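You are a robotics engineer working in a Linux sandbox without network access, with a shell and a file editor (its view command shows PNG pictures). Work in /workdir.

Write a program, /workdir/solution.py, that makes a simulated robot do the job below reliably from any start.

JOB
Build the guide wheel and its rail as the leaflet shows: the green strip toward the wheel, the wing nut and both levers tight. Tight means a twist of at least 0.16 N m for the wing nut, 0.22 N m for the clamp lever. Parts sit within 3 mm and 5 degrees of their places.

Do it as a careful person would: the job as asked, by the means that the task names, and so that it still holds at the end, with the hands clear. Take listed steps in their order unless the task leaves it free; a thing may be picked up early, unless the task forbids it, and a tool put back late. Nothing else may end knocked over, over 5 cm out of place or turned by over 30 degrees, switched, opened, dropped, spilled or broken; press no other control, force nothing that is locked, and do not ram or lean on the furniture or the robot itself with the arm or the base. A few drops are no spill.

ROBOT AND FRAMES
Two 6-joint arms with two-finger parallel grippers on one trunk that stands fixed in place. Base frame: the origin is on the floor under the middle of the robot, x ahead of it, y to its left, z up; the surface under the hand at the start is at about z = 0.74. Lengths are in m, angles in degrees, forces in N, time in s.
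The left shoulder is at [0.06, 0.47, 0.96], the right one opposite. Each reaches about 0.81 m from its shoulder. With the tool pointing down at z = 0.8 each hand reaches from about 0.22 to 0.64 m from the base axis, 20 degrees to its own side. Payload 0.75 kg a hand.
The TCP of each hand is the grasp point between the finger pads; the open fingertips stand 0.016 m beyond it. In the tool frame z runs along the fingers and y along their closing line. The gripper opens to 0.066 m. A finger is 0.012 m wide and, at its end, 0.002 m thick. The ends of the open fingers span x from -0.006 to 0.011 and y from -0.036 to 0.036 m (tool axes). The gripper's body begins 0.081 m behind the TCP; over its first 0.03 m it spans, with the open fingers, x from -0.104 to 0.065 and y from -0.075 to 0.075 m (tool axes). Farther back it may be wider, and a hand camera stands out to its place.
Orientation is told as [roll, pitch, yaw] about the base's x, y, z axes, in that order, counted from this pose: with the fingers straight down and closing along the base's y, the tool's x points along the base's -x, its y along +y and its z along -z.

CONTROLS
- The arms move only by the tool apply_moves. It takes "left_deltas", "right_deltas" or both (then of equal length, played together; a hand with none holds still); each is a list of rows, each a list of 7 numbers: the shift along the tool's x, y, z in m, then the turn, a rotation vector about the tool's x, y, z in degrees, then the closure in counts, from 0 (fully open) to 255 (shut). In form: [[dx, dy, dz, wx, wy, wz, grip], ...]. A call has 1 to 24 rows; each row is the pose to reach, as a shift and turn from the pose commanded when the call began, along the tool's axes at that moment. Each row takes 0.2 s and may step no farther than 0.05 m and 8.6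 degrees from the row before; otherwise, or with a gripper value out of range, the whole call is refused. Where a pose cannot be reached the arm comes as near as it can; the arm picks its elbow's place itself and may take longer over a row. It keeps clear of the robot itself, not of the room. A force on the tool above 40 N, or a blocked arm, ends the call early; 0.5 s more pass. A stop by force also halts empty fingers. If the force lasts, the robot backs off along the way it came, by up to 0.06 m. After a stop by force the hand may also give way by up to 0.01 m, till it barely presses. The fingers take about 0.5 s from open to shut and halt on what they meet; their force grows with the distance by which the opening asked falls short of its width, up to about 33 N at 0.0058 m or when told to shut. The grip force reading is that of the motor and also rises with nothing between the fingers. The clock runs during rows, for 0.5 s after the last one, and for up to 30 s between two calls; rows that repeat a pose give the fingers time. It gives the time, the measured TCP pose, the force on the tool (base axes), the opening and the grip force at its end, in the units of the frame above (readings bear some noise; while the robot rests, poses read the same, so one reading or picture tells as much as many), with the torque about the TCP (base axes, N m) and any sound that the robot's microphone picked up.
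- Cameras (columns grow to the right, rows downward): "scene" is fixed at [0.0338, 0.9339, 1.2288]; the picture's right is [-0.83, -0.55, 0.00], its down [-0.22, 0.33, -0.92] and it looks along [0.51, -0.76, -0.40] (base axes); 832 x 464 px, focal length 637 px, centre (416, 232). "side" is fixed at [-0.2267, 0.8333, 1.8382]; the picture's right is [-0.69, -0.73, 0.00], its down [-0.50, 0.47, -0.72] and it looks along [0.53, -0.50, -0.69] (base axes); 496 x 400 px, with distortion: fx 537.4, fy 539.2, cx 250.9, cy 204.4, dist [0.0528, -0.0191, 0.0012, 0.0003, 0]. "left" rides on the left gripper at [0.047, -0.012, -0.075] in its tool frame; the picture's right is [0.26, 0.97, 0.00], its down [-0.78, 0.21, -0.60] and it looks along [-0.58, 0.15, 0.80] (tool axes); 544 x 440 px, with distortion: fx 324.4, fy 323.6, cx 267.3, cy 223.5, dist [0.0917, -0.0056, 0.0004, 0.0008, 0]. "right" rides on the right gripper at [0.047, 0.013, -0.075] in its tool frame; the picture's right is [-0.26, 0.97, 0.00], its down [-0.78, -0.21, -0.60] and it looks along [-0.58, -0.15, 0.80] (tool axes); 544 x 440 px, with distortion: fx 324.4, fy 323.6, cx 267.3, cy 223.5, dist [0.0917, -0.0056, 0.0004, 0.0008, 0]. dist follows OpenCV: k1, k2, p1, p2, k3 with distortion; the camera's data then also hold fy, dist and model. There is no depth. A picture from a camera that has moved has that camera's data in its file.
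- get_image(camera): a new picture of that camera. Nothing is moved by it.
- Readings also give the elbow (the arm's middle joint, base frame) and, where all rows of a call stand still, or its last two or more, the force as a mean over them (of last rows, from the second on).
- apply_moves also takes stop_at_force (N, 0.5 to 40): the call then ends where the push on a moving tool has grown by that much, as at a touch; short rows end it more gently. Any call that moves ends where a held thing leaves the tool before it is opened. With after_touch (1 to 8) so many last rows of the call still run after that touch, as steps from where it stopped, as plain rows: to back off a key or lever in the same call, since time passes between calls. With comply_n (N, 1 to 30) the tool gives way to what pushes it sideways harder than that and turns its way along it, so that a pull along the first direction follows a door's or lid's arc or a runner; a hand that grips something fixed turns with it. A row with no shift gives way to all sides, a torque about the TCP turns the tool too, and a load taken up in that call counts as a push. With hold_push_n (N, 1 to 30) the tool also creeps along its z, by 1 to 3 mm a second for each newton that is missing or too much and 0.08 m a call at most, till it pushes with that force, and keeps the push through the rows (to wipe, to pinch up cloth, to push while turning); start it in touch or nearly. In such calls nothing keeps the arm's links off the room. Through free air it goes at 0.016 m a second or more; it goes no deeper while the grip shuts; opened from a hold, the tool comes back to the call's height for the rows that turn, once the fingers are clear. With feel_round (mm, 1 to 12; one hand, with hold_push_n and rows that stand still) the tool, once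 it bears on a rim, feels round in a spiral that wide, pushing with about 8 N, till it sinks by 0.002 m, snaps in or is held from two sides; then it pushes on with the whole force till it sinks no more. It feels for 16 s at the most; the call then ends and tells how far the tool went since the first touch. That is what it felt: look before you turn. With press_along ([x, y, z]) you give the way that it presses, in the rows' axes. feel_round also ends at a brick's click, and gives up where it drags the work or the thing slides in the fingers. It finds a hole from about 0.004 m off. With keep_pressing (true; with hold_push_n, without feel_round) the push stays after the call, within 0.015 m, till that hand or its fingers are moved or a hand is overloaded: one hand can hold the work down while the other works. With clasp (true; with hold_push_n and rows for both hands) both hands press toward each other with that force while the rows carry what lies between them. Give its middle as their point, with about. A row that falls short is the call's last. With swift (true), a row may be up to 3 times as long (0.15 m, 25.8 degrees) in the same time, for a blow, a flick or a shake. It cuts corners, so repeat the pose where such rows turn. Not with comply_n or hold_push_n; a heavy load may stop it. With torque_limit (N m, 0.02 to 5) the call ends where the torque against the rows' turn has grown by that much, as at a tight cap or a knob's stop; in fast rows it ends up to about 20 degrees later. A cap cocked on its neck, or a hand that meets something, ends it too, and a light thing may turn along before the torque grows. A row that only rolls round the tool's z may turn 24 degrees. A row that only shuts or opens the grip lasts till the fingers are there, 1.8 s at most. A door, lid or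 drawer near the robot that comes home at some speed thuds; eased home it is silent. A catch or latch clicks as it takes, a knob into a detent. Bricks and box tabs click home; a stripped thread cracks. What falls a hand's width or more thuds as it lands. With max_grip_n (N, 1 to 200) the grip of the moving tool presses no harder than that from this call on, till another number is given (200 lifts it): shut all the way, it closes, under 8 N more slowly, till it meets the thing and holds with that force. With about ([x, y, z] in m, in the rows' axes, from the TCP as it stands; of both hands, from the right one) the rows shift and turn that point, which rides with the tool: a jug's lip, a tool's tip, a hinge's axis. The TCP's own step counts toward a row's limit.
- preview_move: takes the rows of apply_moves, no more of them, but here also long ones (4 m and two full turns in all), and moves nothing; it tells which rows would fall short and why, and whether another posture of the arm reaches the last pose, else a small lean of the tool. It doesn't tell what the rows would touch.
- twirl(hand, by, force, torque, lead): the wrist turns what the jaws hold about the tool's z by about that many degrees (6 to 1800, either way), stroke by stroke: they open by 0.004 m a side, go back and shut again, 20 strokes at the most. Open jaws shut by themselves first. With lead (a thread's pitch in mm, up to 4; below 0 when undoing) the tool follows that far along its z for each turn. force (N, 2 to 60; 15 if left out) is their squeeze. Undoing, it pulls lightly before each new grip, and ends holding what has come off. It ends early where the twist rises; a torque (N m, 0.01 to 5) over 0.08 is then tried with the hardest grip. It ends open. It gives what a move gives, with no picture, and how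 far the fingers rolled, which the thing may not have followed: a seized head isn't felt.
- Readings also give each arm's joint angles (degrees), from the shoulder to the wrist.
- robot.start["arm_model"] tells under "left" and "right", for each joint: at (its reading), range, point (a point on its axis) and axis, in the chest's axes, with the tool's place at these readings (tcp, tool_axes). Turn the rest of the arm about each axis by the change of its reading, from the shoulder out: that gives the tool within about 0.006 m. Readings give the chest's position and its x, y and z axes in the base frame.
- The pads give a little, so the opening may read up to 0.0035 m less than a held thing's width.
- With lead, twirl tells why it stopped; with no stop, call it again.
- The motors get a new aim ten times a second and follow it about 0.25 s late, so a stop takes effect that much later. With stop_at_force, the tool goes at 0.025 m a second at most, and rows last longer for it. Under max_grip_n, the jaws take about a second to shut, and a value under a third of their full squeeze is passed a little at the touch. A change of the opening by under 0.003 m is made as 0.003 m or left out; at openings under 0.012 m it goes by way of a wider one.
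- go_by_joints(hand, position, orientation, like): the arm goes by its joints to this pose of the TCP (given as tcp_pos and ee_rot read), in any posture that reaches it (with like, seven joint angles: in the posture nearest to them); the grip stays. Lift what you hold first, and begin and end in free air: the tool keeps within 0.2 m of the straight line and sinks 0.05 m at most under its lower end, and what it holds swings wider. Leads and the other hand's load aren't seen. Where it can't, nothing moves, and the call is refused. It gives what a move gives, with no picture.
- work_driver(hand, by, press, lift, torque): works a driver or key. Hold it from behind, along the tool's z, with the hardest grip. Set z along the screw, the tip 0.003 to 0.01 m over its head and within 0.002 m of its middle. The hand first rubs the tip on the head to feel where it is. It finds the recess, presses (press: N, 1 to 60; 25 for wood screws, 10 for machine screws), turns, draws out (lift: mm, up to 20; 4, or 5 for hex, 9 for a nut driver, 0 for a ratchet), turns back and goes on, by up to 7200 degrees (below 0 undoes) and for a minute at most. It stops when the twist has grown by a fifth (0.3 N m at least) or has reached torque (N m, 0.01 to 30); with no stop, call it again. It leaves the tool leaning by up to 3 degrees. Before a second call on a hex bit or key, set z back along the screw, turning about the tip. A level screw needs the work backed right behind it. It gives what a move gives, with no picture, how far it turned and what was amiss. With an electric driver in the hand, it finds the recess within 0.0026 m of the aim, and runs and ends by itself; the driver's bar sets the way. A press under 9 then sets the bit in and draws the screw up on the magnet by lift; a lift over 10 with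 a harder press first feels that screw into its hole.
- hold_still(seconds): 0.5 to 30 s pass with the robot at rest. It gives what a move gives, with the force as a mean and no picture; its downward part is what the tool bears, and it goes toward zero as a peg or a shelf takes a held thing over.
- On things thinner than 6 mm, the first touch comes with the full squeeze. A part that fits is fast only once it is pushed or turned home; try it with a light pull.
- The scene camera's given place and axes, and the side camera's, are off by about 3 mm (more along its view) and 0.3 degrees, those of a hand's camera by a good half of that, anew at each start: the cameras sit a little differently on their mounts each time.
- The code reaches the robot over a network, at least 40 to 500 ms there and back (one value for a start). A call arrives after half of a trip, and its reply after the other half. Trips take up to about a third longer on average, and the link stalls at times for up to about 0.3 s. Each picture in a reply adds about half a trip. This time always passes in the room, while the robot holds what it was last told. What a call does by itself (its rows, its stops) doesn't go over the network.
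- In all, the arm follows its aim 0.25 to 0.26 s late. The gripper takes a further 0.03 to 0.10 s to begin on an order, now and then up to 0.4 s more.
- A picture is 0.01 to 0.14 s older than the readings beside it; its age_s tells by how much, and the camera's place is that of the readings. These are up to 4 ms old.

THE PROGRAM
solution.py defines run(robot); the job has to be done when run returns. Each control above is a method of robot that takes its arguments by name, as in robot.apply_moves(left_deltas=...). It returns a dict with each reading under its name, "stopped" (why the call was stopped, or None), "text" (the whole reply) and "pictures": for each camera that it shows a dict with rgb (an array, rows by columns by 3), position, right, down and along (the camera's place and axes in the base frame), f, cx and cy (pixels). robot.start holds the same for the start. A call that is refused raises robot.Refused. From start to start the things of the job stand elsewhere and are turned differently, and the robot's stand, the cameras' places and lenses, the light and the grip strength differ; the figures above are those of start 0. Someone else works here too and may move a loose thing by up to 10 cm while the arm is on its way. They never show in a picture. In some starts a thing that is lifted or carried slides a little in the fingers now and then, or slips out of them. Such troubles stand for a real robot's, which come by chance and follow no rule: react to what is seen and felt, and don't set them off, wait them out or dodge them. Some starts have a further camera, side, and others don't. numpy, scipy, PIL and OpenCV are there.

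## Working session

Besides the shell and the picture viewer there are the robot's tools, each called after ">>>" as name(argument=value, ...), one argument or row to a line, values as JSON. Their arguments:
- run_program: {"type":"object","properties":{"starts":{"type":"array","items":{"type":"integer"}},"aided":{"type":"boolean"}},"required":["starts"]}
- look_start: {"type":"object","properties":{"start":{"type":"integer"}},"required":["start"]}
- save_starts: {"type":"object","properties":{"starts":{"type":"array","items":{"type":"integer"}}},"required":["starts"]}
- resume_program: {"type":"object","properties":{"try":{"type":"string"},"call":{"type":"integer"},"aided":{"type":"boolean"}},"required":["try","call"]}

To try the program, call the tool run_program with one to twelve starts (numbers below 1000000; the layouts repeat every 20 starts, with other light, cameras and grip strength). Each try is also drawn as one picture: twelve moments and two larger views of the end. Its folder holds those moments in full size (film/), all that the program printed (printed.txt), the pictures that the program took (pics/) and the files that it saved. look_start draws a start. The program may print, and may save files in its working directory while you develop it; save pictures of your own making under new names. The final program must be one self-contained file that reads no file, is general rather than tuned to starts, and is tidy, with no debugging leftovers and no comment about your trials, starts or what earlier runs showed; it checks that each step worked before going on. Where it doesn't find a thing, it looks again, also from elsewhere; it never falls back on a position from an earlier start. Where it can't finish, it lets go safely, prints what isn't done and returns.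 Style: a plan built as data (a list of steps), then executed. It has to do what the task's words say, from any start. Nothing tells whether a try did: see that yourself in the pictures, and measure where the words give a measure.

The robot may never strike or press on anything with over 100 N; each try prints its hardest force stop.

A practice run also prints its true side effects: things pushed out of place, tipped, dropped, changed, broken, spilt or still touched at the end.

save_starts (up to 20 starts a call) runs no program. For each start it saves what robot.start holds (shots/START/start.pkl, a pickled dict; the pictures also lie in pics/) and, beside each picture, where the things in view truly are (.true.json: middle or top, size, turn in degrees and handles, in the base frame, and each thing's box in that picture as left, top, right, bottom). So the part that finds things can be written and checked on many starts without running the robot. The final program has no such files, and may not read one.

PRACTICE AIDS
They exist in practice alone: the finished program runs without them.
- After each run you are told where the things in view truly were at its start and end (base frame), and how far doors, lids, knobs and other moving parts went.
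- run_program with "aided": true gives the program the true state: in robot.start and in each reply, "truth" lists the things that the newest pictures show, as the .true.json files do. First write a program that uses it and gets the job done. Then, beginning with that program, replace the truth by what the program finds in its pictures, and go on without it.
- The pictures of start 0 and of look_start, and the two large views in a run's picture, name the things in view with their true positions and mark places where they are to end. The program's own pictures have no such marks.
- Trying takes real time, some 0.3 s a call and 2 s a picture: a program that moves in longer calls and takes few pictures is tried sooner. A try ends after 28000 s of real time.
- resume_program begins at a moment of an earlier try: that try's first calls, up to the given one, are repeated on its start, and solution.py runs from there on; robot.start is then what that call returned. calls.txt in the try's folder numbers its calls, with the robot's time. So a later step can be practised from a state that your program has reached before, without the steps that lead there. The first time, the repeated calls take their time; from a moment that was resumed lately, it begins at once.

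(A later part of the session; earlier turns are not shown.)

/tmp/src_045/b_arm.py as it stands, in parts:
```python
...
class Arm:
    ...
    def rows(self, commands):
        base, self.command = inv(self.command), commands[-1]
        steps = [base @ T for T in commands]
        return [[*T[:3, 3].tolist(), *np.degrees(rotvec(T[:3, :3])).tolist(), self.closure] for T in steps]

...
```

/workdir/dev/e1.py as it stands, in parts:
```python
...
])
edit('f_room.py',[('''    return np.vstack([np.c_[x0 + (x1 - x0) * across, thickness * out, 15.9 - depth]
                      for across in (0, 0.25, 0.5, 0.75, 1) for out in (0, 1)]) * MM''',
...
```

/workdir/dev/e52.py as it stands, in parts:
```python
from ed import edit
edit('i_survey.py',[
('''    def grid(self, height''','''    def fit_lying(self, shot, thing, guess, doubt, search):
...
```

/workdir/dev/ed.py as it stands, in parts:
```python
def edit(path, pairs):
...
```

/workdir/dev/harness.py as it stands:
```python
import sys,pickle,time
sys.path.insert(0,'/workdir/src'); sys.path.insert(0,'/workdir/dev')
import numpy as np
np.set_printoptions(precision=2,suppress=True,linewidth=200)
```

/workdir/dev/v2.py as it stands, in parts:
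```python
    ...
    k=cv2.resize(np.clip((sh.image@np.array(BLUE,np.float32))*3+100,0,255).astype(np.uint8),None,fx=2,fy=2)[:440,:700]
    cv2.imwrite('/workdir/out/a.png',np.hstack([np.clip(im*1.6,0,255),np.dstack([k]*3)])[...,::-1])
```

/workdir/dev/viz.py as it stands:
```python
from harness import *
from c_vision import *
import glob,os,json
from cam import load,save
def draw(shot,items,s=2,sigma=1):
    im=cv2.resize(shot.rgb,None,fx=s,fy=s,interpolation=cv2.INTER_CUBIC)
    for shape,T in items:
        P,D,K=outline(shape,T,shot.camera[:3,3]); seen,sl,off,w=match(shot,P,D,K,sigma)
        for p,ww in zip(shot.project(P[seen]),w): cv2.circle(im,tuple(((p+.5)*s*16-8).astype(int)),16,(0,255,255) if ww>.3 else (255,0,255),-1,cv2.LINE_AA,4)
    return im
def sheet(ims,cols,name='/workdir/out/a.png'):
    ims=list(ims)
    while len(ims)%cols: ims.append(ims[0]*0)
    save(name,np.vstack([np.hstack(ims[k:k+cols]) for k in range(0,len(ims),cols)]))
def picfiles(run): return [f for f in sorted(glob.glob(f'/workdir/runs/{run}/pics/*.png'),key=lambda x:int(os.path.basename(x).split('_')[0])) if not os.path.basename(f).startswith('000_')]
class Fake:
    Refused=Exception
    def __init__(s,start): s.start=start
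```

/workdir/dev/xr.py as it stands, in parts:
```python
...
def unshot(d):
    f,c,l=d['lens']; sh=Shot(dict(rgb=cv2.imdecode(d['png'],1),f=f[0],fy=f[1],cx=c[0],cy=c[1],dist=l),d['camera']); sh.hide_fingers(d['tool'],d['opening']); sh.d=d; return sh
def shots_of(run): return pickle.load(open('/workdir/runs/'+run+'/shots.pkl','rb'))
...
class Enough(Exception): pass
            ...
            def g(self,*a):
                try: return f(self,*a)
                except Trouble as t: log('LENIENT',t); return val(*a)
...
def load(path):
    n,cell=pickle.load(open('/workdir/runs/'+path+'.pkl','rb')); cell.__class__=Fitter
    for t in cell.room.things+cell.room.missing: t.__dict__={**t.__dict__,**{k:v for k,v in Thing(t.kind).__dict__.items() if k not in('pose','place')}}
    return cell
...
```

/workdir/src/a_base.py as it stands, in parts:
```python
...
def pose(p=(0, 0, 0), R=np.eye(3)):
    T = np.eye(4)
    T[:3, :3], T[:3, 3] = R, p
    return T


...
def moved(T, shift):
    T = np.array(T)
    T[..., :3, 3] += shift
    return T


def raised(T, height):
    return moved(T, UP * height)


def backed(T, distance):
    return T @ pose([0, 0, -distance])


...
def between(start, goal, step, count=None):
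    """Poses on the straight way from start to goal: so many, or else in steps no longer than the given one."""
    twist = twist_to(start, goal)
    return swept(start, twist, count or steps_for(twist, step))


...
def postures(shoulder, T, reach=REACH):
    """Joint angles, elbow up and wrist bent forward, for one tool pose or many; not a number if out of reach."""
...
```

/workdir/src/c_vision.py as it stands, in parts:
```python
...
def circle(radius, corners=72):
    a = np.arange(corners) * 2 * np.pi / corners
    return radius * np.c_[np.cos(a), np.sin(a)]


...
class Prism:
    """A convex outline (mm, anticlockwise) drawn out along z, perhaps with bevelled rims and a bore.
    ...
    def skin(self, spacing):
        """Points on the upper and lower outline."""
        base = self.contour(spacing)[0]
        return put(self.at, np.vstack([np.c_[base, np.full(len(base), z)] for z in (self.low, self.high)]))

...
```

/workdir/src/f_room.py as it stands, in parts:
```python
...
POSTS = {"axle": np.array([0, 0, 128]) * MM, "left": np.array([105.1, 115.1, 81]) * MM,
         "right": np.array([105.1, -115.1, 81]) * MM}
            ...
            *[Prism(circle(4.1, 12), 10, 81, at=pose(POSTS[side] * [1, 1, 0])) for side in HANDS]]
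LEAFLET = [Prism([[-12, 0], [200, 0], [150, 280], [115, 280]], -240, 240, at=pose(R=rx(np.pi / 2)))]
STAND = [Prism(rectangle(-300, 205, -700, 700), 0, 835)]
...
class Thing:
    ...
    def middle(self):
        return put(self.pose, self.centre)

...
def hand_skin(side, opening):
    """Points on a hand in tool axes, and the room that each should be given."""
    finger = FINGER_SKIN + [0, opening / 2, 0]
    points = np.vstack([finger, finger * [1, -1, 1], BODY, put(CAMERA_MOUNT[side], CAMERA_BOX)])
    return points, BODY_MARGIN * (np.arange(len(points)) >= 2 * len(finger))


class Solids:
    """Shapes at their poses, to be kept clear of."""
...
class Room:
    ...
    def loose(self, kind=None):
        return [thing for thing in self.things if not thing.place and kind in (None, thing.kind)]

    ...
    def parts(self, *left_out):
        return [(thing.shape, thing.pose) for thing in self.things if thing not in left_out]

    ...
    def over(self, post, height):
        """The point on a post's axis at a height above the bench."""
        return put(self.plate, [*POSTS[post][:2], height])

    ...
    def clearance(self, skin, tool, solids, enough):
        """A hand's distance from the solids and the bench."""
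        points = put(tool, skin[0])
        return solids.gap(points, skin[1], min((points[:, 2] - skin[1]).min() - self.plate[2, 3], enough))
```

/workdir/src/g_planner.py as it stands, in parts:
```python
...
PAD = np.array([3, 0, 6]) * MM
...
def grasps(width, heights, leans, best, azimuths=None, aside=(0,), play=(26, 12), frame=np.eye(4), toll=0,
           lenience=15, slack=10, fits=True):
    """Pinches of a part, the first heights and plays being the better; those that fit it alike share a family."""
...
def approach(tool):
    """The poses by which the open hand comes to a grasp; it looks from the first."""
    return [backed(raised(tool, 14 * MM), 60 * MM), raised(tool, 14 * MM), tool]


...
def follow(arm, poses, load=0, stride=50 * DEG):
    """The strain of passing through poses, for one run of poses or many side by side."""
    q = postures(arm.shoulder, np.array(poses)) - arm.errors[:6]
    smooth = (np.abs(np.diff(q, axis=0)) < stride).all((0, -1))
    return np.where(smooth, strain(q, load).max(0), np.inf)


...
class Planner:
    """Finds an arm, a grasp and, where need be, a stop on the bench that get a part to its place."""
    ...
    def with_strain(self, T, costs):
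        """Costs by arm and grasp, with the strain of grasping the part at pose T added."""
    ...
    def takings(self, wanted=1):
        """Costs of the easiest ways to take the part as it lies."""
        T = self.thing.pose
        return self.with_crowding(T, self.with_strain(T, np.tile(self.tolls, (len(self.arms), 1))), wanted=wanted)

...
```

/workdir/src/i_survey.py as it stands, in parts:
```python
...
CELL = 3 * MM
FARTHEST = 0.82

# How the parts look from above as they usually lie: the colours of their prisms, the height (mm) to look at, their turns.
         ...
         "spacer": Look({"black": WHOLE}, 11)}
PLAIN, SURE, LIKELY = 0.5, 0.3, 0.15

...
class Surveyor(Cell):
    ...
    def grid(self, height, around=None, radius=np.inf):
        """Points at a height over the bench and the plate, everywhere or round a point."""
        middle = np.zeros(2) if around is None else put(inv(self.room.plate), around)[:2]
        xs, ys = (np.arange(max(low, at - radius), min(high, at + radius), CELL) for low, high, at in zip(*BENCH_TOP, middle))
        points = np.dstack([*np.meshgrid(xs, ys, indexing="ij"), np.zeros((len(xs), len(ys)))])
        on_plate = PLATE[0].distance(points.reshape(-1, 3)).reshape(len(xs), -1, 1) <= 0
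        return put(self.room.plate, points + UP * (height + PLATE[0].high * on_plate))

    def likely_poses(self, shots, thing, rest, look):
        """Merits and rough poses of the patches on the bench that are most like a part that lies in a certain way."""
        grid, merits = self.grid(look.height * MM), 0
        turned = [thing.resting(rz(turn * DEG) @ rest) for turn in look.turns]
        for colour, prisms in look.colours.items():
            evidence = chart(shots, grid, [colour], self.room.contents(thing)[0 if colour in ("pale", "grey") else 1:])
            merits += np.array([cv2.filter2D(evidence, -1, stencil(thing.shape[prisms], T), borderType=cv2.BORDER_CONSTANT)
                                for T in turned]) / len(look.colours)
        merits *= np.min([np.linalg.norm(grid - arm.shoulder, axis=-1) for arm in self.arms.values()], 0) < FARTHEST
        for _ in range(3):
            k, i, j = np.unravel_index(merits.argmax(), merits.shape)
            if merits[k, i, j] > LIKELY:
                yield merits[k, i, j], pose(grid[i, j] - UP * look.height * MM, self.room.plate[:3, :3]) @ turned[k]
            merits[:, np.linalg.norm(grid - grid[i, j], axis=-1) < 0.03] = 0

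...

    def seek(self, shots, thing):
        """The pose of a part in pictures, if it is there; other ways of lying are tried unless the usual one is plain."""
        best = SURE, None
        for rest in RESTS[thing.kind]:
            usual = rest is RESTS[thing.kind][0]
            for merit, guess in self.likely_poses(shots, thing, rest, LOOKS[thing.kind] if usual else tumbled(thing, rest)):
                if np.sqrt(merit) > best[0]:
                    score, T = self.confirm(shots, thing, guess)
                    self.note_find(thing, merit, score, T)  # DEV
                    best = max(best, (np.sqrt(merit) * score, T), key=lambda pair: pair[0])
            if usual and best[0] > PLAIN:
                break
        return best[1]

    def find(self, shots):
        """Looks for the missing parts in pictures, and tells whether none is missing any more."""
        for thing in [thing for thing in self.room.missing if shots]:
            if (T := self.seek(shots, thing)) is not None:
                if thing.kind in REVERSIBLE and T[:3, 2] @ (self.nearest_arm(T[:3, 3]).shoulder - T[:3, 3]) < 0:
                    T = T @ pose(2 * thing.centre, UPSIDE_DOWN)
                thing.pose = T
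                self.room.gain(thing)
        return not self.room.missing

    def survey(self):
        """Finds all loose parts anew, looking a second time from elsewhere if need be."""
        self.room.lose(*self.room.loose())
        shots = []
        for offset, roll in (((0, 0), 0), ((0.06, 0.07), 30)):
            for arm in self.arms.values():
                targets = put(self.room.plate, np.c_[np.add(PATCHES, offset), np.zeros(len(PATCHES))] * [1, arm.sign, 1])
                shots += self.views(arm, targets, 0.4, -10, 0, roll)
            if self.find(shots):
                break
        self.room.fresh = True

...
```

```bash
cd /workdir; sed -n '136,$p' src/j_handling.py; cat src/g_planner.py
```

```text
        thing.pose = moved(goal, (thing.middle - put(goal @ inv(thing.pose), thing.middle)) * [1, 1, 0])
        self.check_lying(arm, thing)

    def shift(self, thing, move):
        self.take(thing, move)
        self.lay(move.arm, move.goal)

    def in_front(self, T, thing):
        return Solids([(FRONT, self.room.plate)]).gap(put(T, thing.skin)) < 0.01

    def lay_aside(self, thing, onward=None):
        """Moves a part to a side of the bench, if it can be so that it goes on easily from there."""
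        planner = Planner(self.room, self.arms, thing)
        spots = [T for T in planner.spots()
                 if not self.in_front(T, thing) and np.linalg.norm(T[:3, 3] - thing.pose[:3, 3]) > 0.1]
        move = onward and planner.staging(spots, onward)[1] or planner.staging(spots)[1]
        if not move:
            raise Trouble(f"the {thing.kind} cannot be laid aside")
        self.shift(thing, move)

    def clear_way(self, *places):
        """Lays aside the loose parts that those in the places would shut in, or that are in the rail's way."""
        for thing in self.room.loose():
            own = [place for place in PLACES if place.kind == thing.kind and not self.room.at(place)]
            ahead = [(SHAPES[place.kind], self.room.seated(place))
                     for place in places if PLACES.index(place) < PLACES.index(own[0])]
            points = put(thing.pose, thing.skin)
            if not ahead or Solids(ahead).gap(points, enough=0.35) >= 0.35:
                continue
            now, later = (Planner(self.room, self.arms, thing, self.room.loose(), solids) for solids in ((), ahead))
            covered = min(Solids(ahead).gap(points + UP * rise) for rise in (0, LIFT / 2, LIFT)) < 8 * MM
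            in_way = RAIL in places and thing.kind == "lever" and self.in_front(thing.pose, thing)
            if covered or in_way or later.takings().min() > now.takings().min() + 3:
                place = min(own, key=lambda place: np.linalg.norm(self.room.seated(place)[:3, 3] - thing.middle))
                self.lay_aside(thing, lambda T: later.onward(T, place))

    def make_room(self, things, plan):
        """Lays aside a neighbour without which there would be a plan for one of the things."""
        for thing, other in itertools.product(things, self.room.loose()):
            near = self.in_front(other.pose, other) or np.linalg.norm(other.middle - thing.middle) < 0.25
            if other is not thing and near and plan(Planner(self.room, self.arms, thing, [other])):
                return self.lay_aside(other)
        raise Trouble(f"there is no way to move the {things[0].kind}")

    def fetch(self, place):
        """Takes a part up so that it can go on its post, laying it down on the way where need be."""
        for _ in range(4):
            if not (things := self.room.loose(place.kind)):
                raise Trouble(f"no {place.kind} is found")
            plans = [(*Planner(self.room, self.arms, thing).next_move(place), thing) for thing in things]
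            cost, move, thing = min(plans, key=lambda plan: plan[0])
            self.note_plan(place, cost, move)  # DEV
            if move is None:
                self.make_room(things, lambda planner: planner.next_move(place)[1])
            elif move.goal is None:
                self.take(thing, move)
                return move.arm
            else:
                self.shift(thing, move)
        raise Trouble(f"the {place.kind} cannot be taken so that it fits")

    def heights(self, holes, seated):
        """How far a held part is over its seated pose. holes tells for each hand the point that it answers for."""
        return {arm: (put(arm.tool @ arm.held, hole) - put(seated, hole))[2] for arm, hole in holes.items()}

    def bring(self, holes, goal, count=2):
        self.rig.play({arm: arm.line(goal @ inv(arm.held), count=count) for arm in holes})

    def check_holds(self, holes):
        for arm in holes:
            self.check_hold(arm)

    def sink(self, holes, seated, height, enough):
        """Lowers a held part toward a height, and feels round for the hole wherever it stays higher than enough."""
        self.bring(holes, raised(seated, height), 3)
        for arm in holes:
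            if self.heights(holes, seated)[arm] > enough:
                arm.feel_round()
        return max(self.heights(holes, seated).values()) <= enough

    def enter(self, holes, seated, tip):
        """Gets a part that is held over its posts onto their tips."""
        for aside in TRIES:
            self.check_holds(holes)
            if not all(self.has_room(arm, raised(seated, tip - 5 * MM) @ inv(arm.held)) for arm in holes):
                raise Trouble("the hand has no room with the part as it is held")
            for above in (14 * MM, 8 * MM, 3 * MM):
                goal = moved(seated, aside + UP * (tip + above))
                self.bring(holes, goal)
                for arm, hole in holes.items():
                    arm.allow_for(goal @ inv(arm.held), put(arm.held, hole))
            if self.sink(holes, moved(seated, aside), tip - PRESS, tip - 2.2 * MM):
                return
            self.bring(holes, raised(seated, tip + HOVER), 8)
        raise Trouble("a part does not go onto its post")

    def lower(self, holes, seated):
        """Takes a part down its posts to its seat."""
        setbacks = 0
        while (height := max(self.heights(holes, seated).values())) > HOME:
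            if not self.sink(holes, seated, max(height - STRIDE, -5 * MM), max(height - 6 * MM, HOME)):
                setbacks += 1
                if setbacks > 4:
                    raise Trouble("a part does not go down its post")
                self.bring(holes, raised(seated, max(self.heights(holes, seated).values()) + 4 * MM))
                self.check_holds(holes)

    def offer(self, arm, place):
        """Carries a part over its post; returns its seated pose and the height of the post's tip over that."""
        planner, tip = Planner(self.room, self.arms, arm.thing), POSTS[place.post][2] - place.seat
        for grasp in (arm.grasp._replace(hold=inv(arm.held)), arm.grasp):
            if (seated := planner.fitting(arm, place, grasp)[1]) is not None:
                self.bound_for = place
                self.carry(arm, raised(seated, tip + HOVER) @ grasp.hold)
                return seated, tip
        raise Trouble(f"the {place.kind} cannot be brought to its post")

    def thread(self, place):
        """Puts a part on its post and sees that it sits on its seat."""
        if self.room.at(place):
            return
        arm = self.fetch(place)
        thing = arm.thing
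        seated, tip = self.offer(arm, place)
        self.enter({arm: MIDDLE}, seated, tip)
        self.lower({arm: MIDDLE}, seated)
        self.release(arm)
        if self.check_post(arm, thing, place, [0]) > HOME:
            raise Trouble(f"the {thing.kind} does not sit on its seat")
        thing.place = place
from f_room import *  # DEV


# ---------------------------------------------------------------- choosing grasps

PAD = np.array([3, 0, 6]) * MM
Grasp = namedtuple("Grasp", "hold width opening loose cost family")
Move = namedtuple("Move", "arm grasp goal")


def pinch(height, azimuth, lean, aside=0):
    """The tool's pose in a part's frame, with the middle of the pads at a height (mm) on its axis or beside it."""
    R = leaning(azimuth * DEG, lean * DEG)
    return pose(UP * height * MM + R @ ([0, aside * MM, 0] - PAD), R)


def grasps(width, heights, leans, best, azimuths=None, aside=(0,), play=(26, 12), frame=np.eye(4), toll=0,
           lenience=15, slack=10, fits=True):
    """Pinches of a part, the first heights and plays being the better; those that fit it alike share a family."""
    return [Grasp(frame @ pinch(height, azimuth, lean, offset), width * MM, min((width + room) * MM, JAW),
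                  (width + slack) * MM, toll + 0.6 * i ** 2 + 1.2 * j + ((lean - best) / lenience) ** 2,
                  fits and (height, lean, offset, azimuths and azimuth))
            for i, height in enumerate(heights) for j, room in enumerate(play) for lean in leans
            for offset in aside for azimuth in azimuths or range(0, 360, 10)]


def by_the_tips(pinches):
    """Pinches that reach as far as can be, with no more than the fingertips on the part."""
    return [grasp._replace(hold=backed(grasp.hold, 6 * MM), cost=grasp.cost + 4, family=False) for grasp in pinches]


def either_way(pinches):
    """Pinches, and the same with the hand turned half round."""
    return pinches + [grasp._replace(hold=grasp.hold @ pose(PAD, rz(np.pi)) @ pose(-PAD)) for grasp in pinches]


def round_grasps(width, heights, best, **more):
    return grasps(width, heights, range(15, 56, 5), best, **more) + by_the_tips(grasps(width, heights[:1], [56], 56, **more))


ENDWAYS = (-20, -10, 0, 10, 20, 160, 170, 180, 190, 200)
GRASPS = {
    "bush": round_grasps(31.7, [14, 16], 30),
    "disc": round_grasps(32, [38, 45], 25),
    "tyre": round_grasps(18.4, [30, 33], 35, aside=(-44.6, 44.6), play=[18], toll=-2, slack=6),
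    "hub": round_grasps(51.8, [38], 25, play=[14]),
    "bearing": round_grasps(31.4, [20], 25),
    "spacer": round_grasps(23.8, [13.5], 25),
    "nut": round_grasps(24, [13.5], 20, azimuths=ENDWAYS)
    + grasps(47.2, [25], range(0, 51, 10), 10, (90, 270), play=[18], toll=1, fits=False)
    + either_way(grasps(46.5, [17], range(30, 151, 10), 60, (-68, -90, -112), play=[18], toll=3, lenience=60, fits=False))
    + [grasp for x in (-18, 18) for grasp in grasps(6, [23], range(0, 51, 10), 10, ENDWAYS, play=[14],
                                                    frame=pose([x * MM, 0, 0]), toll=2, fits=False)],
    "sleeve": round_grasps(32.7, [28, 38], 25),
    "rail": grasps(35, [14], range(0, 51, 10), 10, (0, 180), frame=pose([0, 4.3 * MM, 0]), fits=False),
    "lever": grasps(31.6, [10], range(45, 61, 5), 50, (-90, 90), play=[18])
    + [grasp for side, rise, skew in itertools.product((1, -1), (0, 4, 7), (0, -10, 10, -20, 20))
       for grasp in either_way(grasps(30.5 + abs(skew) / 4, [-6, -2, 4], range(35, 146, 10), 85, [-90 * side], lenience=30,
                                      frame=pose([0, side * rise * MM, 16 * MM], ry(skew * DEG)), fits=False,
                                      toll=rise / 4 + abs(skew) / 8))]
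    + [grasp for side in (1, -1) for grasp in grasps(
        9, [5, 9], range(0, 56, 5), 10, ENDWAYS, frame=pose([0.032, 0, 0.0385], rx(-side * np.pi / 2)), toll=2, fits=False)],
}
WEIGHTS = {"disc": 5.0, "tyre": 2.0, "hub": 1.0, "sleeve": 1.0, "rail": 3.3}
THREADED = ("nut", "lever")
SWING = 30 * DEG
HOVER, LIFT = 22 * MM, 30 * MM
DETOUR = 2.5
EASY_LIFT = 2.6
SPOT_ROWS = np.r_[-48:-24:6, -24:24:4, 24:49:6] / 100


def approach(tool):
    """The poses by which the open hand comes to a grasp; it looks from the first."""
    return [backed(raised(tool, 14 * MM), 60 * MM), raised(tool, 14 * MM), tool]


def strain(q, load):
    """How awkward postures are: stretched out, with a straight wrist, twisted far or near a joint's end."""
    beyond = np.maximum(q - JOINT_HIGH, JOINT_LOW - q).max(-1) / DEG
    _, _, elbow, twist, bend, roll = np.moveaxis(q / DEG, -1, 0)
    cost = ((np.minimum(elbow + 55 - 4.5 * load, 0) / 11) ** 2 + (np.minimum(bend - 28, 0) / 14) ** 2
            + 0.6 * (twist / 90) ** 2 + 0.3 * (roll / 120) ** 2 + (np.maximum(beyond + 8, 0) / 4) ** 2)
    return np.where(beyond < 0, cost, np.inf)


def follow(arm, poses, load=0, stride=50 * DEG):
    """The strain of passing through poses, for one run of poses or many side by side."""
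    q = postures(arm.shoulder, np.array(poses)) - arm.errors[:6]
    smooth = (np.abs(np.diff(q, axis=0)) < stride).all((0, -1))
    return np.where(smooth, strain(q, load).max(0), np.inf)


def cheapest(options, extra, bound=np.inf):
    """The least total cost and its option, of (cost, option) pairs whose extra cost is worked out on demand."""
    best = (bound, None)
    for cost, option in sorted(options, key=lambda pair: pair[0]):
        if cost >= best[0]:
            break
        total = cost + extra(option)
        if total < best[0]:
            best = total, option
    return best


class Planner:
    """Finds an arm, a grasp and, where need be, a stop on the bench that get a part to its place."""

    def __init__(self, room, arms, thing, gone=(), ahead=()):
        self.room, self.thing, self.load = room, thing, WEIGHTS.get(thing.kind, 0)
        self.others = room.contents(thing, *gone) + list(ahead)
        self.solids = Solids(self.others)
        self.arms, self.grasps = list(arms.values()), GRASPS[thing.kind]
        self.holds = np.array([grasp.hold for grasp in self.grasps])
        self.tolls = np.array([grasp.cost for grasp in self.grasps])
        self.far_ends = {}

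    def crowding(self, arm, poses, opening, solids):
        """The cost of passing close to things with the hand; what lies under it may be closer."""
        skin, least = hand_skin(arm.side, opening), np.inf
        for tool in poses:
            least = min(least, self.room.clearance(skin, raised(tool, 3 * MM), solids, 6 * MM))
            if least < 0:
                return np.inf
        return (max(6 * MM - least, 0) / (2 * MM)) ** 2 + 10 * max(2 - least / MM, 0)

    def with_strain(self, T, costs):
        """Costs by arm and grasp, with the strain of grasping the part at pose T added."""
        axes = T[2, :3] @ self.holds[:, :3, :3]
        costs = np.where((axes[:, 2] < -0.45) & (np.abs(axes[:, 1]) < 0.25), costs + 10 * axes[:, 1] ** 2, np.inf)
        for row, arm in zip(costs, self.arms):
            hopeful = np.isfinite(row)
            row[hopeful] += follow(arm, approach(T @ self.holds[hopeful]), self.load)
            row += (max(self.load * np.linalg.norm((T[:3, 3] - arm.shoulder)[:2]) - EASY_LIFT, 0) / 0.15) ** 2
        return costs

    def with_crowding(self, T, costs, bound=np.inf, wanted=1):
        """Costs by arm and grasp, with crowding at pose T added, for as many of the cheapest as are wanted."""
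        totals, solids = np.full(costs.shape, np.inf), Solids([(self.thing.shape, T), *self.others])
        for i in zip(*np.unravel_index(np.argsort(costs, axis=None), costs.shape)):
            if costs[i] >= bound or (totals <= costs[i] + 0.2).sum() >= wanted:
                break
            grasp = self.grasps[i[1]]
            poses = approach(T @ grasp.hold)[::-1]
            totals[i] = costs[i] + self.crowding(self.arms[i[0]], poses, grasp.opening, solids)
        return totals

    def choice(self, costs, goal=None):
        """The least of the costs, and the move that goes with it."""
        i, j = np.unravel_index(costs.argmin(), costs.shape)
        return costs[i, j], Move(self.arms[i], self.grasps[j], goal) if costs[i, j] < np.inf else None

    def fitting(self, arm, place, grasp):
        """Cost and seated pose of the best way down a post."""
        goals = np.array([self.room.seated(place) @ pose(R=rz(a * DEG)) for a in range(0, 360, 10)])
        tools, tip = goals @ grasp.hold, POSTS[place.post][2] - place.seat
        swing = [raised(goals @ pose(R=rz(-turn)) @ grasp.hold, tip - 5 * MM) for turn in np.linspace(0, SWING, 4)]
        down = swing if place.kind in THREADED else [tools]
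        poses = np.array([raised(tools, tip + HOVER), *down, *approach(down[-1])[1::-1]])
        cost, i = cheapest(zip(follow(arm, poses, self.load) * (2 if place.kind in THREADED else 1), range(len(goals))),
                           lambda i: self.crowding(arm, poses[1:, i], grasp.loose, self.solids))
        return cost, None if i is None else goals[i]

    def onward(self, T, place):
        """Costs of going from pose T straight to a place, by arm and grasp, but for the crowding at T."""
        if place not in self.far_ends:
            families = {grasp.family: grasp for grasp in self.grasps if grasp.family}
            ends = [{family: self.fitting(arm, place, grasp)[0] for family, grasp in families.items()}
                    for arm in self.arms]
            self.far_ends[place] = np.array([[end.get(grasp.family, np.inf) for grasp in self.grasps] for end in ends])
        return self.with_strain(T, self.tolls + self.far_ends[place])

    def takings(self, wanted=1):
        """Costs of the easiest ways to take the part as it lies."""
        T = self.thing.pose
        return self.with_crowding(T, self.with_strain(T, np.tile(self.tolls, (len(self.arms), 1))), wanted=wanted)

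    def spots(self, *rests):
        """Poses on the bench where the part has room all round, lying as it does or in one of the given ways."""
        thing, R = self.thing, self.thing.pose[:3, :3]
        for rest in [R, *(rest for rest in rests if rest[2] @ R[2] < 0.9)]:
            resting = raised(thing.resting(rest), self.room.plate[2, 3])
            turns = range(0, 360, 30 if thing.kind in THREADED or tilt_of(resting) > 0.5 else 60)
            for x, y, turn in itertools.product((-0.135, -0.11, -0.04, 0.05), SPOT_ROWS, turns):
                T = pose([*put(self.room.plate, [x, y, 0])[:2], 0], rz(turn * DEG)) @ resting
                points = put(T, thing.skin[::3])
                if (self.room.on_bench(points, -0.026 if thing.kind == "disc" else 0.02)
                        and self.solids.gap(np.vstack([points, points + UP * LIFT]), enough=0.02) >= 0.02):
                    yield T

    def staging(self, goals, onward=None, bound=np.inf):
        """The best move that lays the part at one of the goals, counting the costs of going on from there."""
        takings, best, options = self.takings(300), (bound, None), []
        for T in goals:
            later = onward(T) if onward else np.zeros(1)
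            if later.min() < bound:
                there = self.with_strain(T, takings)
                options.append((there.min() + later.min(), len(options), T, there, later))
        for tried, (rough, _, T, there, later) in enumerate(sorted(options)):
            if rough >= best[0] - 0.1 * tried:
                break
            later = self.with_crowding(T, later, best[0] - there.min()).min() if onward else 0
            if later < best[0]:
                cost, move = self.choice(self.with_crowding(T, there, best[0] - later), T)
                best = min(best, (cost + later, move), key=lambda pair: pair[0])
        return best if best[1] else (np.inf, None)

    def next_move(self, place):
        """A move straight to the place, or else one that leaves the part better placed on the bench."""
        best = self.choice(self.with_crowding(self.thing.pose, self.onward(self.thing.pose, place)))
        if best[0] > DETOUR + 1:
            cost, move = self.staging(self.spots(RESTS[place.kind][0]), lambda T: self.onward(T, place), best[0] - DETOUR)
            best = (cost + DETOUR, move) if move else best
        return best
```

```bash
cd /workdir; cat dev/st; grep -n "TROUBLE" runs/047_start58/log.txt | cut -c1-220; n=$(grep -n "TROUBLE" runs/047_start58/log.txt | head -1 | cut -d: -f1); sed -n "$((n-16)),$((n+12))p" runs/047_start58/log.txt | cut -c1-170
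```

```text
#!/bin/bash
# st RUN STEP [skip] [count] [grep]
a=$(grep -n "^STEP $2 " /workdir/runs/$1/log.txt | head -1 | cut -d: -f1); a=$((a+${3:-0}))
/workdir/dev/lg $1 $a,$((a+${4:-60})) | sed 's/stopped \(in row [0-9]* \)\?(\(left\|right\) hand): the force on the tool passed[^<]*/\1FORCE /; s/ sd \[[^]]*\]//; s/ w 0\.0/ w/' | grep -E "${5:-.}" | cut -c1-165
685:TROUBLE n766 make way for the rail the fingers do not get round the lever < come_to:77 take:101 shift:138 lay_aside:152 clear_way:168
718:TROUBLE n806 make way for the rail the right arm cannot reach a pose < joints_for:98 commands:168 send:259 play:268 play:184
734:TROUBLE n825 make way for the rail the lever cannot be laid aside < lay_aside:151 clear_way:168 attempt:74
771:TROUBLE n868 make way for the rail the fingers do not hold the lever as they should < shut:82 take:102 shift:138 lay_aside:152 clear_way:168
go travel r n748 [ 34.  36. -39.   1.  83.  -2.] [ 0.53 -0.16  0.99] |F| 5 
   glance s102 1 0.16
go travel r n751 [ 28.  43. -29.  30.  57. -43.] [ 0.56 -0.11  0.91] |F| 3 
go travel r n752 [ 27.  44. -28.  33.  54. -47.] [ 0.57 -0.11  0.9 ] |F| 5 
go travel r n753 [ 23.  49. -20.  59.  32. -82.] [ 0.63 -0.14  0.83] |F| 7 
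   see 55 s103 lying lever 0.48/110 [3.2 3.1 1.7] [ 0.8 -1.  -0.3] sd [0.63 0.5  0.53] at [ 644.2 -118.2  757. ] yaw 162
jaws       r n756 t924 tcp [ 621.6 -135.9  829.6] err [-2.   7.1  6.6] [ 1.   0.4 -0.1] F [-4.5, -1.2, 8.4] T [0.19, 0.23, 0.01] w 0.059 
come_to    r n757 t926 tcp [ 655.1 -117.5  784.4] err [  7.3 -10.8   1.5] [-0.2 -0.1 -1.3] F [-15.7, -7.1, 5.2] T [0.08, -0.11, -0.16] w 0.0587 
   see 56 s104 lying lever 0.53/184 [0.9 0.1 0.5] [-0.1 -0.5 -0.6] sd [0.15 0.17 0.15] at [ 644.1 -118.7  756.4] yaw 162
come_to    r n760 t928 tcp [ 655.5 -115.8  780.7] err [ 7.8 -8.5  5.3] [ 0.5 -0.5 -1.4] F [-8.5, -5.2, 6.3] T [-0.09, -0.01, -0.08] w 0.0587 
settle     r n761 t929 tcp [ 655.8 -115.6  772.9] err [ 8.1 -8.3  4.5] [ 0.6 -0.7 -1.9] F [2.0, -2.8, 5.3] T [0.04, 0.4, 0.54] w 0.0583 
settle     r n762 t930 tcp [ 655.2 -117.6  768. ] err [  7.5 -10.3  -0.4] [ 0.6 -0.5 -2.7] F [11.6, -0.6, 2.9] T [0.05, 0.56, 0.51] w 0.0583 
settle     r n763 t931 tcp [ 654.  -119.6  763. ] err [  6.3 -12.2  -5.4] [ 0.6  0.  -3.5] F [16.9, 1.2, -1.0] T [0.06, 0.66, 0.55] w 0.058 
settle     r n764 t932 tcp [ 652.7 -121.8  760.1] err [  5.  -14.5  -8.3] [ 0.5  0.5 -4.3] F [22.6, 3.6, -5.8] T [0.08, 0.64, 0.4] w 0.058 
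settle     r n765 t932 tcp [ 651.8 -123.3  759.4] err [  4.1 -15.9  -9. ] [ 0.3  0.8 -4.7] F [27.2, 4.7, -8.3] T [0.0, 0.65, 0.45] w 0.0572 
settle     r n766 t933 tcp [ 650.9 -124.4  759.3] err [  3.3 -17.   -9.2] [ 0.2  1.  -5. ] F [28.0, 4.4, -10.6] T [0.12, 0.6, 0.38] w 0.0572 
TROUBLE n766 make way for the rail the fingers do not get round the lever < come_to:77 take:101 shift:138 lay_aside:152 clear_way:168
go relax r n767 [ 22.  65. -36.  61.  33. -79.] [ 0.66 -0.12  0.78] |F| 6 
jaws       r n768 t936 tcp [ 651.3 -125.6  758.9] err [ 0.3 -1.2 -0.4] [-0.2  0.2 -0.2] F [-8.8, -2.6, 0.3] T [0.04, -0.19, -0.29] w 0.0428 
release    r n769 t938 tcp [ 628.3 -163.5  811. ] err [-0.3  0.8 -1.2] [0.2 0.2 0.1] F [16.2, 5.4, -8.6] T [-0.19, -0.19, -0.16] w 0.0428 
jaws       r n770 t939 tcp [ 627.3 -163.9  810. ] err [-1.3  0.4 -2.2] [0.  0.2 0.3] F [16.6, 4.8, -8.6] T [-0.05, 0.03, 0.08] w 0.0659 
go travel r n771 [ 19.  44. -19.  65.  34. -86.] [ 0.65 -0.16  0.93] |F| 6 
go travel r n772 [ 27.  42. -28.  42.  55. -55.] [ 0.56 -0.09  0.96] |F| 7 
go travel r n773 [ 30.  41. -32.  34.  63. -44.] [ 0.54 -0.08  0.96] |F| 8 
go travel r n774 [ 41.  38. -44.   1.  91.  -2.] [ 0.47 -0.11  1.02] |F| 7 
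go travel r n777 [ 41.  38. -64.   1.  91.  -2.] [ 0.5  -0.09  1.14] |F| 4 
go travel r n778 [ 41.  38. -64.   1.  92.  -2.] [ 0.5  -0.08  1.11] |F| 21 
go travel r n779 [ 33.  47. -63.   1. 112.  -2.] [ 0.5  -0.17  1.01] |F| 20 
go travel r n782 [ 31.  49. -61.   1.  93.  -2.] [ 0.56 -0.16  0.99] |F| 12 
```

```bash
cd /workdir/dev; cat > q58.py <<'E'
from xr import *
S=shots_of('047_start58'); c=load('047_start58/s10'); d0,d1=S[103],S[104]
sol=Solids([(FIXTURES,c.room.plate)]); skin=hand_skin('right',.059)
for d in (d0,d1): print(d['tool'][:3,3]*1e3,d['tool'][:3,2],d['tool'][:3,1],'gap %.1f'%(1e3*sol.gap(put(d['tool'],skin[0]))))
goal=moved(d1['tool'],-np.array([7.3,-10.8,1.5])*MM); st=backed(goal,.06)
for T in [st,*between(st,goal,.01),raised(goal,-.014)]:
    P=put(T,skin[0]); r=np.linalg.norm((P-c.room.over('right',0))[:,:2],axis=1)+np.maximum(P[:,2]-.821,0); print('%.1f'%(1e3*sol.gap(P)),(skin[0][r.argmin()]*1e3).round(),end='; ')
print(); print(put(inv(goal),c.room.over('right',.081))*1e3,put(inv(d1['tool']),c.room.over('right',.081))*1e3)
cv2.imwrite('/workdir/out/a.png',np.hstack([draw(unshot(d),[(FIXTURES,c.room.plate)],1) for d in (d0,d1)])[...,::-1])
E
python3 q58.py
```

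```text
[ 622.09 -136.31  830.17] [ 0.38  0.64 -0.66] [-0.86  0.5  -0.01] gap -0.2
[ 655.14 -117.17  784.24] [ 0.34  0.67 -0.66] [-0.87  0.49  0.04] gap -1.0
5.1 [ 8. 39. -0.]; 2.5 [  8.  43. -10.]; -0.9 [  9.  46. -15.]; -3.6 [  9.  48. -20.]; -2.1 [ 17.  48. -20.]; -3.1 [ 19.  47. -30.]; 0.7 [ 21.  50. -40.]; 0.6 [ 21.  50. -40.]; 0.6 [ 21.  50. -40.]; 
[  3.92  47.87 -59.15] [  1.62  59.46 -53.43]
```

View /workdir/out/a.png

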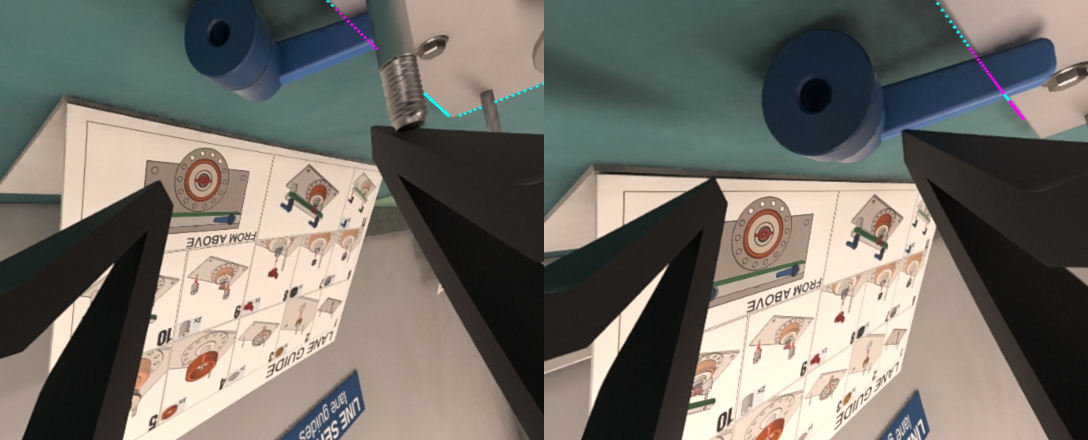

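```bash
cd /workdir; sed -n "708,718p;726,734p;760,772p" runs/047_start58/log.txt | grep -v "^go travel" | cut -c1-175; grep -A40 "TROUBLE n868" runs/047_start58/log.txt | grep "see\|find\|settle\|PLAN" | cut -c1-150 | head -8
```

```text
   glance s109 1 0.12
   see 57 s110 lying lever 0.52/129 [2.3 3.4 0.7] [ 0.  -1.7 -0.1] sd [0.56 0.42 0.61] at [ 656.9 -122.1  757.2] yaw 174
jaws       r n803 t973 tcp [ 634.5 -144.3  824.9] err [-2.3 -1.8 -5.7] [-0.3  0.5  0. ] F [2.4, 1.3, 2.9] T [-0.1, 0.13, 0.1] w 0.0479 
come_to    r n804 t975 tcp [ 658.6 -111.5  798.4] err [-0.3 -0.5  0.7] [-0.1  0.3  0.1] F [-21.4, -8.7, 3.2] T [0.14, -0.17, -0.11] w 0.0479 
   see 58 s111 lying lever 0.43/189 [-0.  -0.1 -0.2] [ 0.3  0.1 -0.2] sd [0.26 0.18 0.29] at [ 657.2 -122.   757. ] yaw 174
TROUBLE n806 make way for the rail the right arm cannot reach a pose < joints_for:98 commands:168 send:259 play:268 play:184
   find lever 0.76*0.58 [ 657. -121.  757.] yaw 174 tilt 97
   find lever 0.60*0.21 [656. -80. 757.] yaw 1 tilt 89
TROUBLE n825 make way for the rail the lever cannot be laid aside < lay_aside:151 clear_way:168 attempt:74
   see 59 s120 lying lever 0.58/133 [0.9 1.6 0.7] [ 1.  -0.2 -0.4] sd [0.17 0.25 0.67] at [ 658.  -121.1  756.9] yaw 175
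jaws       r n861 t1034 tcp [ 636.8 -152.8  816.7] err [ 0.3 -0.4 -1.9] [ 0.2  0.1 -0.2] F [1.9, -0.1, 2.8] T [0.1, 0.18, 0.22] w 0.0479 
come_to    r n862 t1036 tcp [ 656.  -112.6  778.2] err [-0.3 -0.3 -0.1] [ 0.1 -0.1  0.1] F [-20.2, -5.9, 5.0] T [0.08, -0.15, -0.23] w 0.0479 
   see 60 s121 lying lever 0.50/143 [-0.5  0.7  0.2] [-0.3  0.6  0. ] sd [0.11 0.14 0.34] at [ 657.7 -120.5  756.9] yaw 175
come_to    r n865 t1038 tcp [ 656.5 -111.5  772. ] err [0.3 0.1 0.3] [ 0.2  0.1 -0. ] F [-19.2, -7.6, 5.3] T [0.11, -0.15, -0.22] w 0.0479 
settle     r n866 t1039 tcp [ 660.4 -109.9  775.4] err [ 1.2  0.5 -0.6] [ 0.4 -0.6  0.2] F [6.5, 1.2, 1.4] T [-0.1, 0.19, 0.25] w 0.0479 
settle     r n867 t1040 tcp [ 655.1 -111.8  762.4] err [ -4.   -1.4 -13.6] [ 0.1  0.3 -0.2] F [15.5, 5.0, -5.2] T [0.12, 0.25, 0.2] w 0.0479 
jaws       r n868 t1042 tcp [ 655.3 -111.6  762.8] err [ -3.9  -1.2 -13.3] [ 0.1  0.2 -0.2] F [-0.6, 0.5, -0.9] T [0.09, 0.04, -0.06] w 0.031 
TROUBLE n868 make way for the rail the fingers do not hold the lever as they should < shut:82 take:102 shift:138 lay_aside:152 clear_way:168
go relax r n869 [ 22.  70. -49.  52.  43. 105.] [ 0.66 -0.11  0.79] |F| 7 
   find lever 0.68*0.60 [ 651. -120.  757.] yaw 159 tilt 97
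   find lever 0.56*0.19 [660. -81. 757.] yaw -13 tilt 92
   find lever 0.42*0.05 [ 678. -107.  758.] yaw -78 tilt 90
   see 61 s127 lying lever 0.61/133 [1.7 1.8 1.3] [ 0.8  0.1 -0.7] sd [0.17 0.23 0.58] at [ 651.4 -119.9  756.8] yaw 160
   see 62 s128 lying lever 0.43/169 [-1.  -1.1 -0.2] [-0.   0.5 -0.1] sd [0.13 0.14 0.32] at [ 651.4 -119.4  756.6] yaw 160
settle     r n915 t1094 tcp [ 656.5 -109.5  768.8] err [2.6 1.2 3.7] [ 0.2 -0.1  0.1] F [-21.9, -8.8, 5.8] T [0.14, -0.19, -0.19] w 0.045 
```

```bash
cd /workdir/dev; cat > e53.py <<'E'
from ed import edit
edit('f_room.py',[
('''LEAFLET = [''','''# The room that the posts are given when a hand passes them.
GUARDS = [Prism(circle(8, 12), 10, tip[2] / MM + 4, at=pose(tip * [1, 1, 0])) for tip in POSTS.values()]
LEAFLET = ['''),
])
edit('g_planner.py',[
('''        totals, solids = np.full(costs.shape, np.inf), Solids([(self.thing.shape, T), *self.others])
''','''        totals = np.full(costs.shape, np.inf)
        solids = Solids([(self.thing.shape, T), (GUARDS, self.room.plate), *self.others])
'''),
('''            poses = approach(T @ grasp.hold)[::-1]
''','''            far, near, tool = approach(T @ grasp.hold)
            poses = [tool, near, *between(near, far, 0, 3)]
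'''),
])
edit('i_survey.py',[
('PLAIN, SURE, LIKELY = 0.5, 0.3, 0.15','PLAIN, SURE, FAIR, LIKELY = 0.5, 0.37, 0.28, 0.15'),
('''    def seek(self, shots, thing):''','''    def seek(self, shots, thing, least):'''),
('best = SURE, None','best = least, None'),
('''    def find(self, shots):''','''    def find(self, shots, least=SURE):'''),
('self.seek(shots, thing))','self.seek(shots, thing, least))'),
('''        for offset, roll in (((0, 0), 0), ((0.06, 0.07), 30)):''','''        for offset, roll, least in (((0, 0), 0, SURE), ((0.06, 0.07), 30, FAIR)):'''),
('''            if self.find(shots):''','''            if self.find(shots, least):'''),
('''        merits *= np.min([np.linalg.norm(grid - arm.shoulder, axis=-1) for arm in self.arms.values()], 0) < FARTHEST
''','''        merits *= np.min([np.linalg.norm((grid - arm.shoulder) * [1, 1.15, 1], axis=-1) for arm in self.arms.values()], 0) < FARTHEST
'''),
])
edit('i_survey.py',[('''        merits *= np.min([np.linalg.norm((grid - arm.shoulder) * [1, 1.15, 1], axis=-1) for arm in self.arms.values()], 0) < FARTHEST
''','''        merits *= (np.abs(grid[..., 1]) < 0.7) & (grid[..., 0] < FARTHEST)
'''),('FARTHEST = 0.82\n','FARTHEST = np.array([0.83, 0.7])\n')])
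edit('i_survey.py',[('(np.abs(grid[..., 1]) < 0.7) & (grid[..., 0] < FARTHEST)','(np.abs(grid[..., :2]) < FARTHEST).all(-1)')])
E
python3 e53.py; cat > q58.py <<'E'
from xr import *
c=load('047_start58/s10'); t=min(c.room.loose('lever'),key=lambda t:abs(t.middle[1]+.1)); print(t.middle)
for wheel in (1,0):
    gone=[] if wheel else [x for x in c.room.things if x.place]
    P=Planner(c.room,c.arms,t,gone); C=P.takings(12)
    for k in np.argsort(C,axis=None)[:8]:
        i,j=np.unravel_index(k,C.shape); g=P.grasps[j]; T=t.pose@g.hold; a=P.arms[i]; q=postures(a.shoulder,T)-a.errors[:6]
        print('%.1f'%C[i,j],a.side,'w%.0f/%.0f toll %.1f strain %.1f'%(g.width*1e3,g.opening*1e3,g.cost,follow(a,approach(T))),(q/DEG).round(),'z',T[:3,2],'y',T[:3,1],(put(T,PAD)*1e3).round())
    print()
E
python3 q58.py
```

```text
[ 0.63 -0.09  0.75]
inf left w32/50 toll 0.1 strain inf [-33.  nan  nan  nan  nan  nan] z [-0.27 -0.74 -0.61] y [-0.94  0.34 -0.  ] [ 647. -108.  756.]
inf left w32/50 toll 0.1 strain inf [-36.  nan  nan  nan  nan  nan] z [-0.21 -0.57  0.79] y [ 0.94 -0.34  0.  ] [ 647. -108.  756.]
inf left w32/50 toll 0.0 strain inf [-34.  nan  nan  nan  nan  nan] z [-0.25 -0.69 -0.68] y [-0.94  0.34 -0.  ] [ 647. -108.  756.]
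inf left w32/50 toll 0.0 strain inf [-37.  nan  nan  nan  nan  nan] z [-0.19 -0.5   0.84] y [ 0.94 -0.34  0.  ] [ 647. -108.  756.]
inf left w32/50 toll 0.1 strain inf [-35.  nan  nan  nan  nan  nan] z [-0.23 -0.63 -0.74] y [-0.94  0.34 -0.  ] [ 647. -108.  756.]
inf left w32/50 toll 0.1 strain inf [-38.  nan  nan  nan  nan  nan] z [-0.16 -0.43  0.89] y [ 0.94 -0.34  0.  ] [ 647. -108.  756.]
inf left w32/50 toll 0.4 strain inf [-36.  nan  nan  nan  nan  nan] z [-0.21 -0.57 -0.79] y [-0.94  0.34 -0.  ] [ 647. -108.  756.]
inf left w32/50 toll 0.4 strain inf [-39.  nan  nan  nan  nan  nan] z [-0.14 -0.36  0.92] y [ 0.94 -0.34  0.  ] [ 647. -108.  756.]

inf left w32/50 toll 0.1 strain inf [-33.  nan  nan  nan  nan  nan] z [-0.27 -0.74 -0.61] y [-0.94  0.34 -0.  ] [ 647. -108.  756.]
inf left w32/50 toll 0.1 strain inf [-36.  nan  nan  nan  nan  nan] z [-0.21 -0.57  0.79] y [ 0.94 -0.34  0.  ] [ 647. -108.  756.]
inf left w32/50 toll 0.0 strain inf [-34.  nan  nan  nan  nan  nan] z [-0.25 -0.69 -0.68] y [-0.94  0.34 -0.  ] [ 647. -108.  756.]
inf left w32/50 toll 0.0 strain inf [-37.  nan  nan  nan  nan  nan] z [-0.19 -0.5   0.84] y [ 0.94 -0.34  0.  ] [ 647. -108.  756.]
inf left w32/50 toll 0.1 strain inf [-35.  nan  nan  nan  nan  nan] z [-0.23 -0.63 -0.74] y [-0.94  0.34 -0.  ] [ 647. -108.  756.]
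inf left w32/50 toll 0.1 strain inf [-38.  nan  nan  nan  nan  nan] z [-0.16 -0.43  0.89] y [ 0.94 -0.34  0.  ] [ 647. -108.  756.]
inf left w32/50 toll 0.4 strain inf [-36.  nan  nan  nan  nan  nan] z [-0.21 -0.57 -0.79] y [-0.94  0.34 -0.  ] [ 647. -108.  756.]
inf left w32/50 toll 0.4 strain inf [-39.  nan  nan  nan  nan  nan] z [-0.14 -0.36  0.92] y [ 0.94 -0.34  0.  ] [ 647. -108.  756.]
```

```bash
cd /workdir/dev; cat > q58.py <<'E'
from xr import *
c=load('047_start58/s10'); t=min(c.room.loose('lever'),key=lambda t:abs(t.middle[1]+.1))
t.pose=[T for k,T,p in shots_of('047_start58')[104]['things'] if k=='lever' and abs(T[1,3]+.1)<.05][0]
P=Planner(c.room,c.arms,t); C=P.with_strain(t.pose,np.tile(P.tolls,(2,1))); print(np.isfinite(C).sum(1)); a=c.arms['right']; rows=[]
S={'self':Solids([(t.shape,t.pose)]),'posts':Solids([(FIXTURES[1:],c.room.plate)]),'plate':Solids([(PLATE,c.room.plate)]),'leaf':Solids([(LEAFLET,c.room.leaflet)]),'parts':Solids(c.room.parts(t))}
for j in np.flatnonzero(np.isfinite(C[1])):
    g=P.grasps[j]; T=t.pose@g.hold; far,near,tool=approach(T); sk=hand_skin('right',g.opening)
    gaps={k:min(c.room.clearance(sk,U,s,.02) if k=='plate' else s.gap(put(U,sk[0]),sk[1],.02) for U in [tool,near,*between(near,far,0,3)])*1e3 for k,s in S.items()}
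    rows.append((-min(gaps['posts']-4,*[gaps[k]+3 for k in gaps]),C[1,j],'w%.0f/%.0f'%(g.width*1e3,g.opening*1e3),{k:round(v) for k,v in gaps.items()},(postures(a.shoulder,T)/DEG).round(),T[:3,2]))
for w in ('w9/','w3'):
    for r in [r for r in sorted(rows,key=lambda r:r[0]+r[1]/5) if r[2].startswith(w)][:6]: print('%.1f %.1f'%r[:2],*r[2:])
E
python3 q58.py
```

```text
[  0 134]
5.6 14.6 w9/21 {'self': 2, 'posts': 4, 'plate': 10, 'leaf': 20, 'parts': -9} [ 44.  69. -50. -45.  46.  65.] [ 0.7  -0.02 -0.71]
6.4 13.4 w9/35 {'self': 3, 'posts': -2, 'plate': 10, 'leaf': 20, 'parts': -9} [ 44.  69. -50. -45.  46.  65.] [ 0.7  -0.02 -0.71]
8.4 13.2 w9/35 {'self': 2, 'posts': -3, 'plate': 7, 'leaf': 20, 'parts': -11} [ 44.  70. -50. -45.  45.  65.] [ 0.7  -0.02 -0.71]
8.4 14.4 w9/21 {'self': 0, 'posts': 4, 'plate': 7, 'leaf': 20, 'parts': -11} [ 44.  70. -50. -45.  45.  65.] [ 0.7  -0.02 -0.71]
8.5 14.1 w9/35 {'self': 3, 'posts': -4, 'plate': 10, 'leaf': 20, 'parts': -12} [ 44.  68. -44. -55.  42.  75.] [ 0.76 -0.02 -0.65]
8.6 13.8 w9/35 {'self': 2, 'posts': -4, 'plate': 6, 'leaf': 20, 'parts': -12} [ 44.  68. -44. -55.  41.  76.] [ 0.76 -0.02 -0.65]
4.1 7.8 w33/45 {'self': 4, 'posts': 0, 'plate': 4, 'leaf': 20, 'parts': 7} [ 23.  66. -39.  57.  36. -77.] [ 0.33  0.68 -0.65]
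4.6 8.6 w33/45 {'self': 4, 'posts': -1, 'plate': 8, 'leaf': 20, 'parts': 10} [ 23.  65. -39.  56.  36. -76.] [ 0.33  0.68 -0.65]
4.7 9.5 w33/45 {'self': 4, 'posts': -1, 'plate': 11, 'leaf': 20, 'parts': 20} [ 25.  68. -49.  36.  45. 124.] [ 0.27  0.57 -0.78]
5.0 8.2 w33/45 {'self': 4, 'posts': -1, 'plate': 5, 'leaf': 20, 'parts': 15} [ 25.  68. -48.  36.  44. 123.] [ 0.27  0.57 -0.78]
4.9 8.9 w33/45 {'self': 4, 'posts': -1, 'plate': 9, 'leaf': 20, 'parts': 19} [ 25.  68. -48.  36.  45. 124.] [ 0.27  0.57 -0.78]
4.9 9.2 w33/45 {'self': 4, 'posts': -1, 'plate': 10, 'leaf': 20, 'parts': 13} [ 23.  65. -39.  56.  37. -76.] [ 0.33  0.68 -0.65]
```

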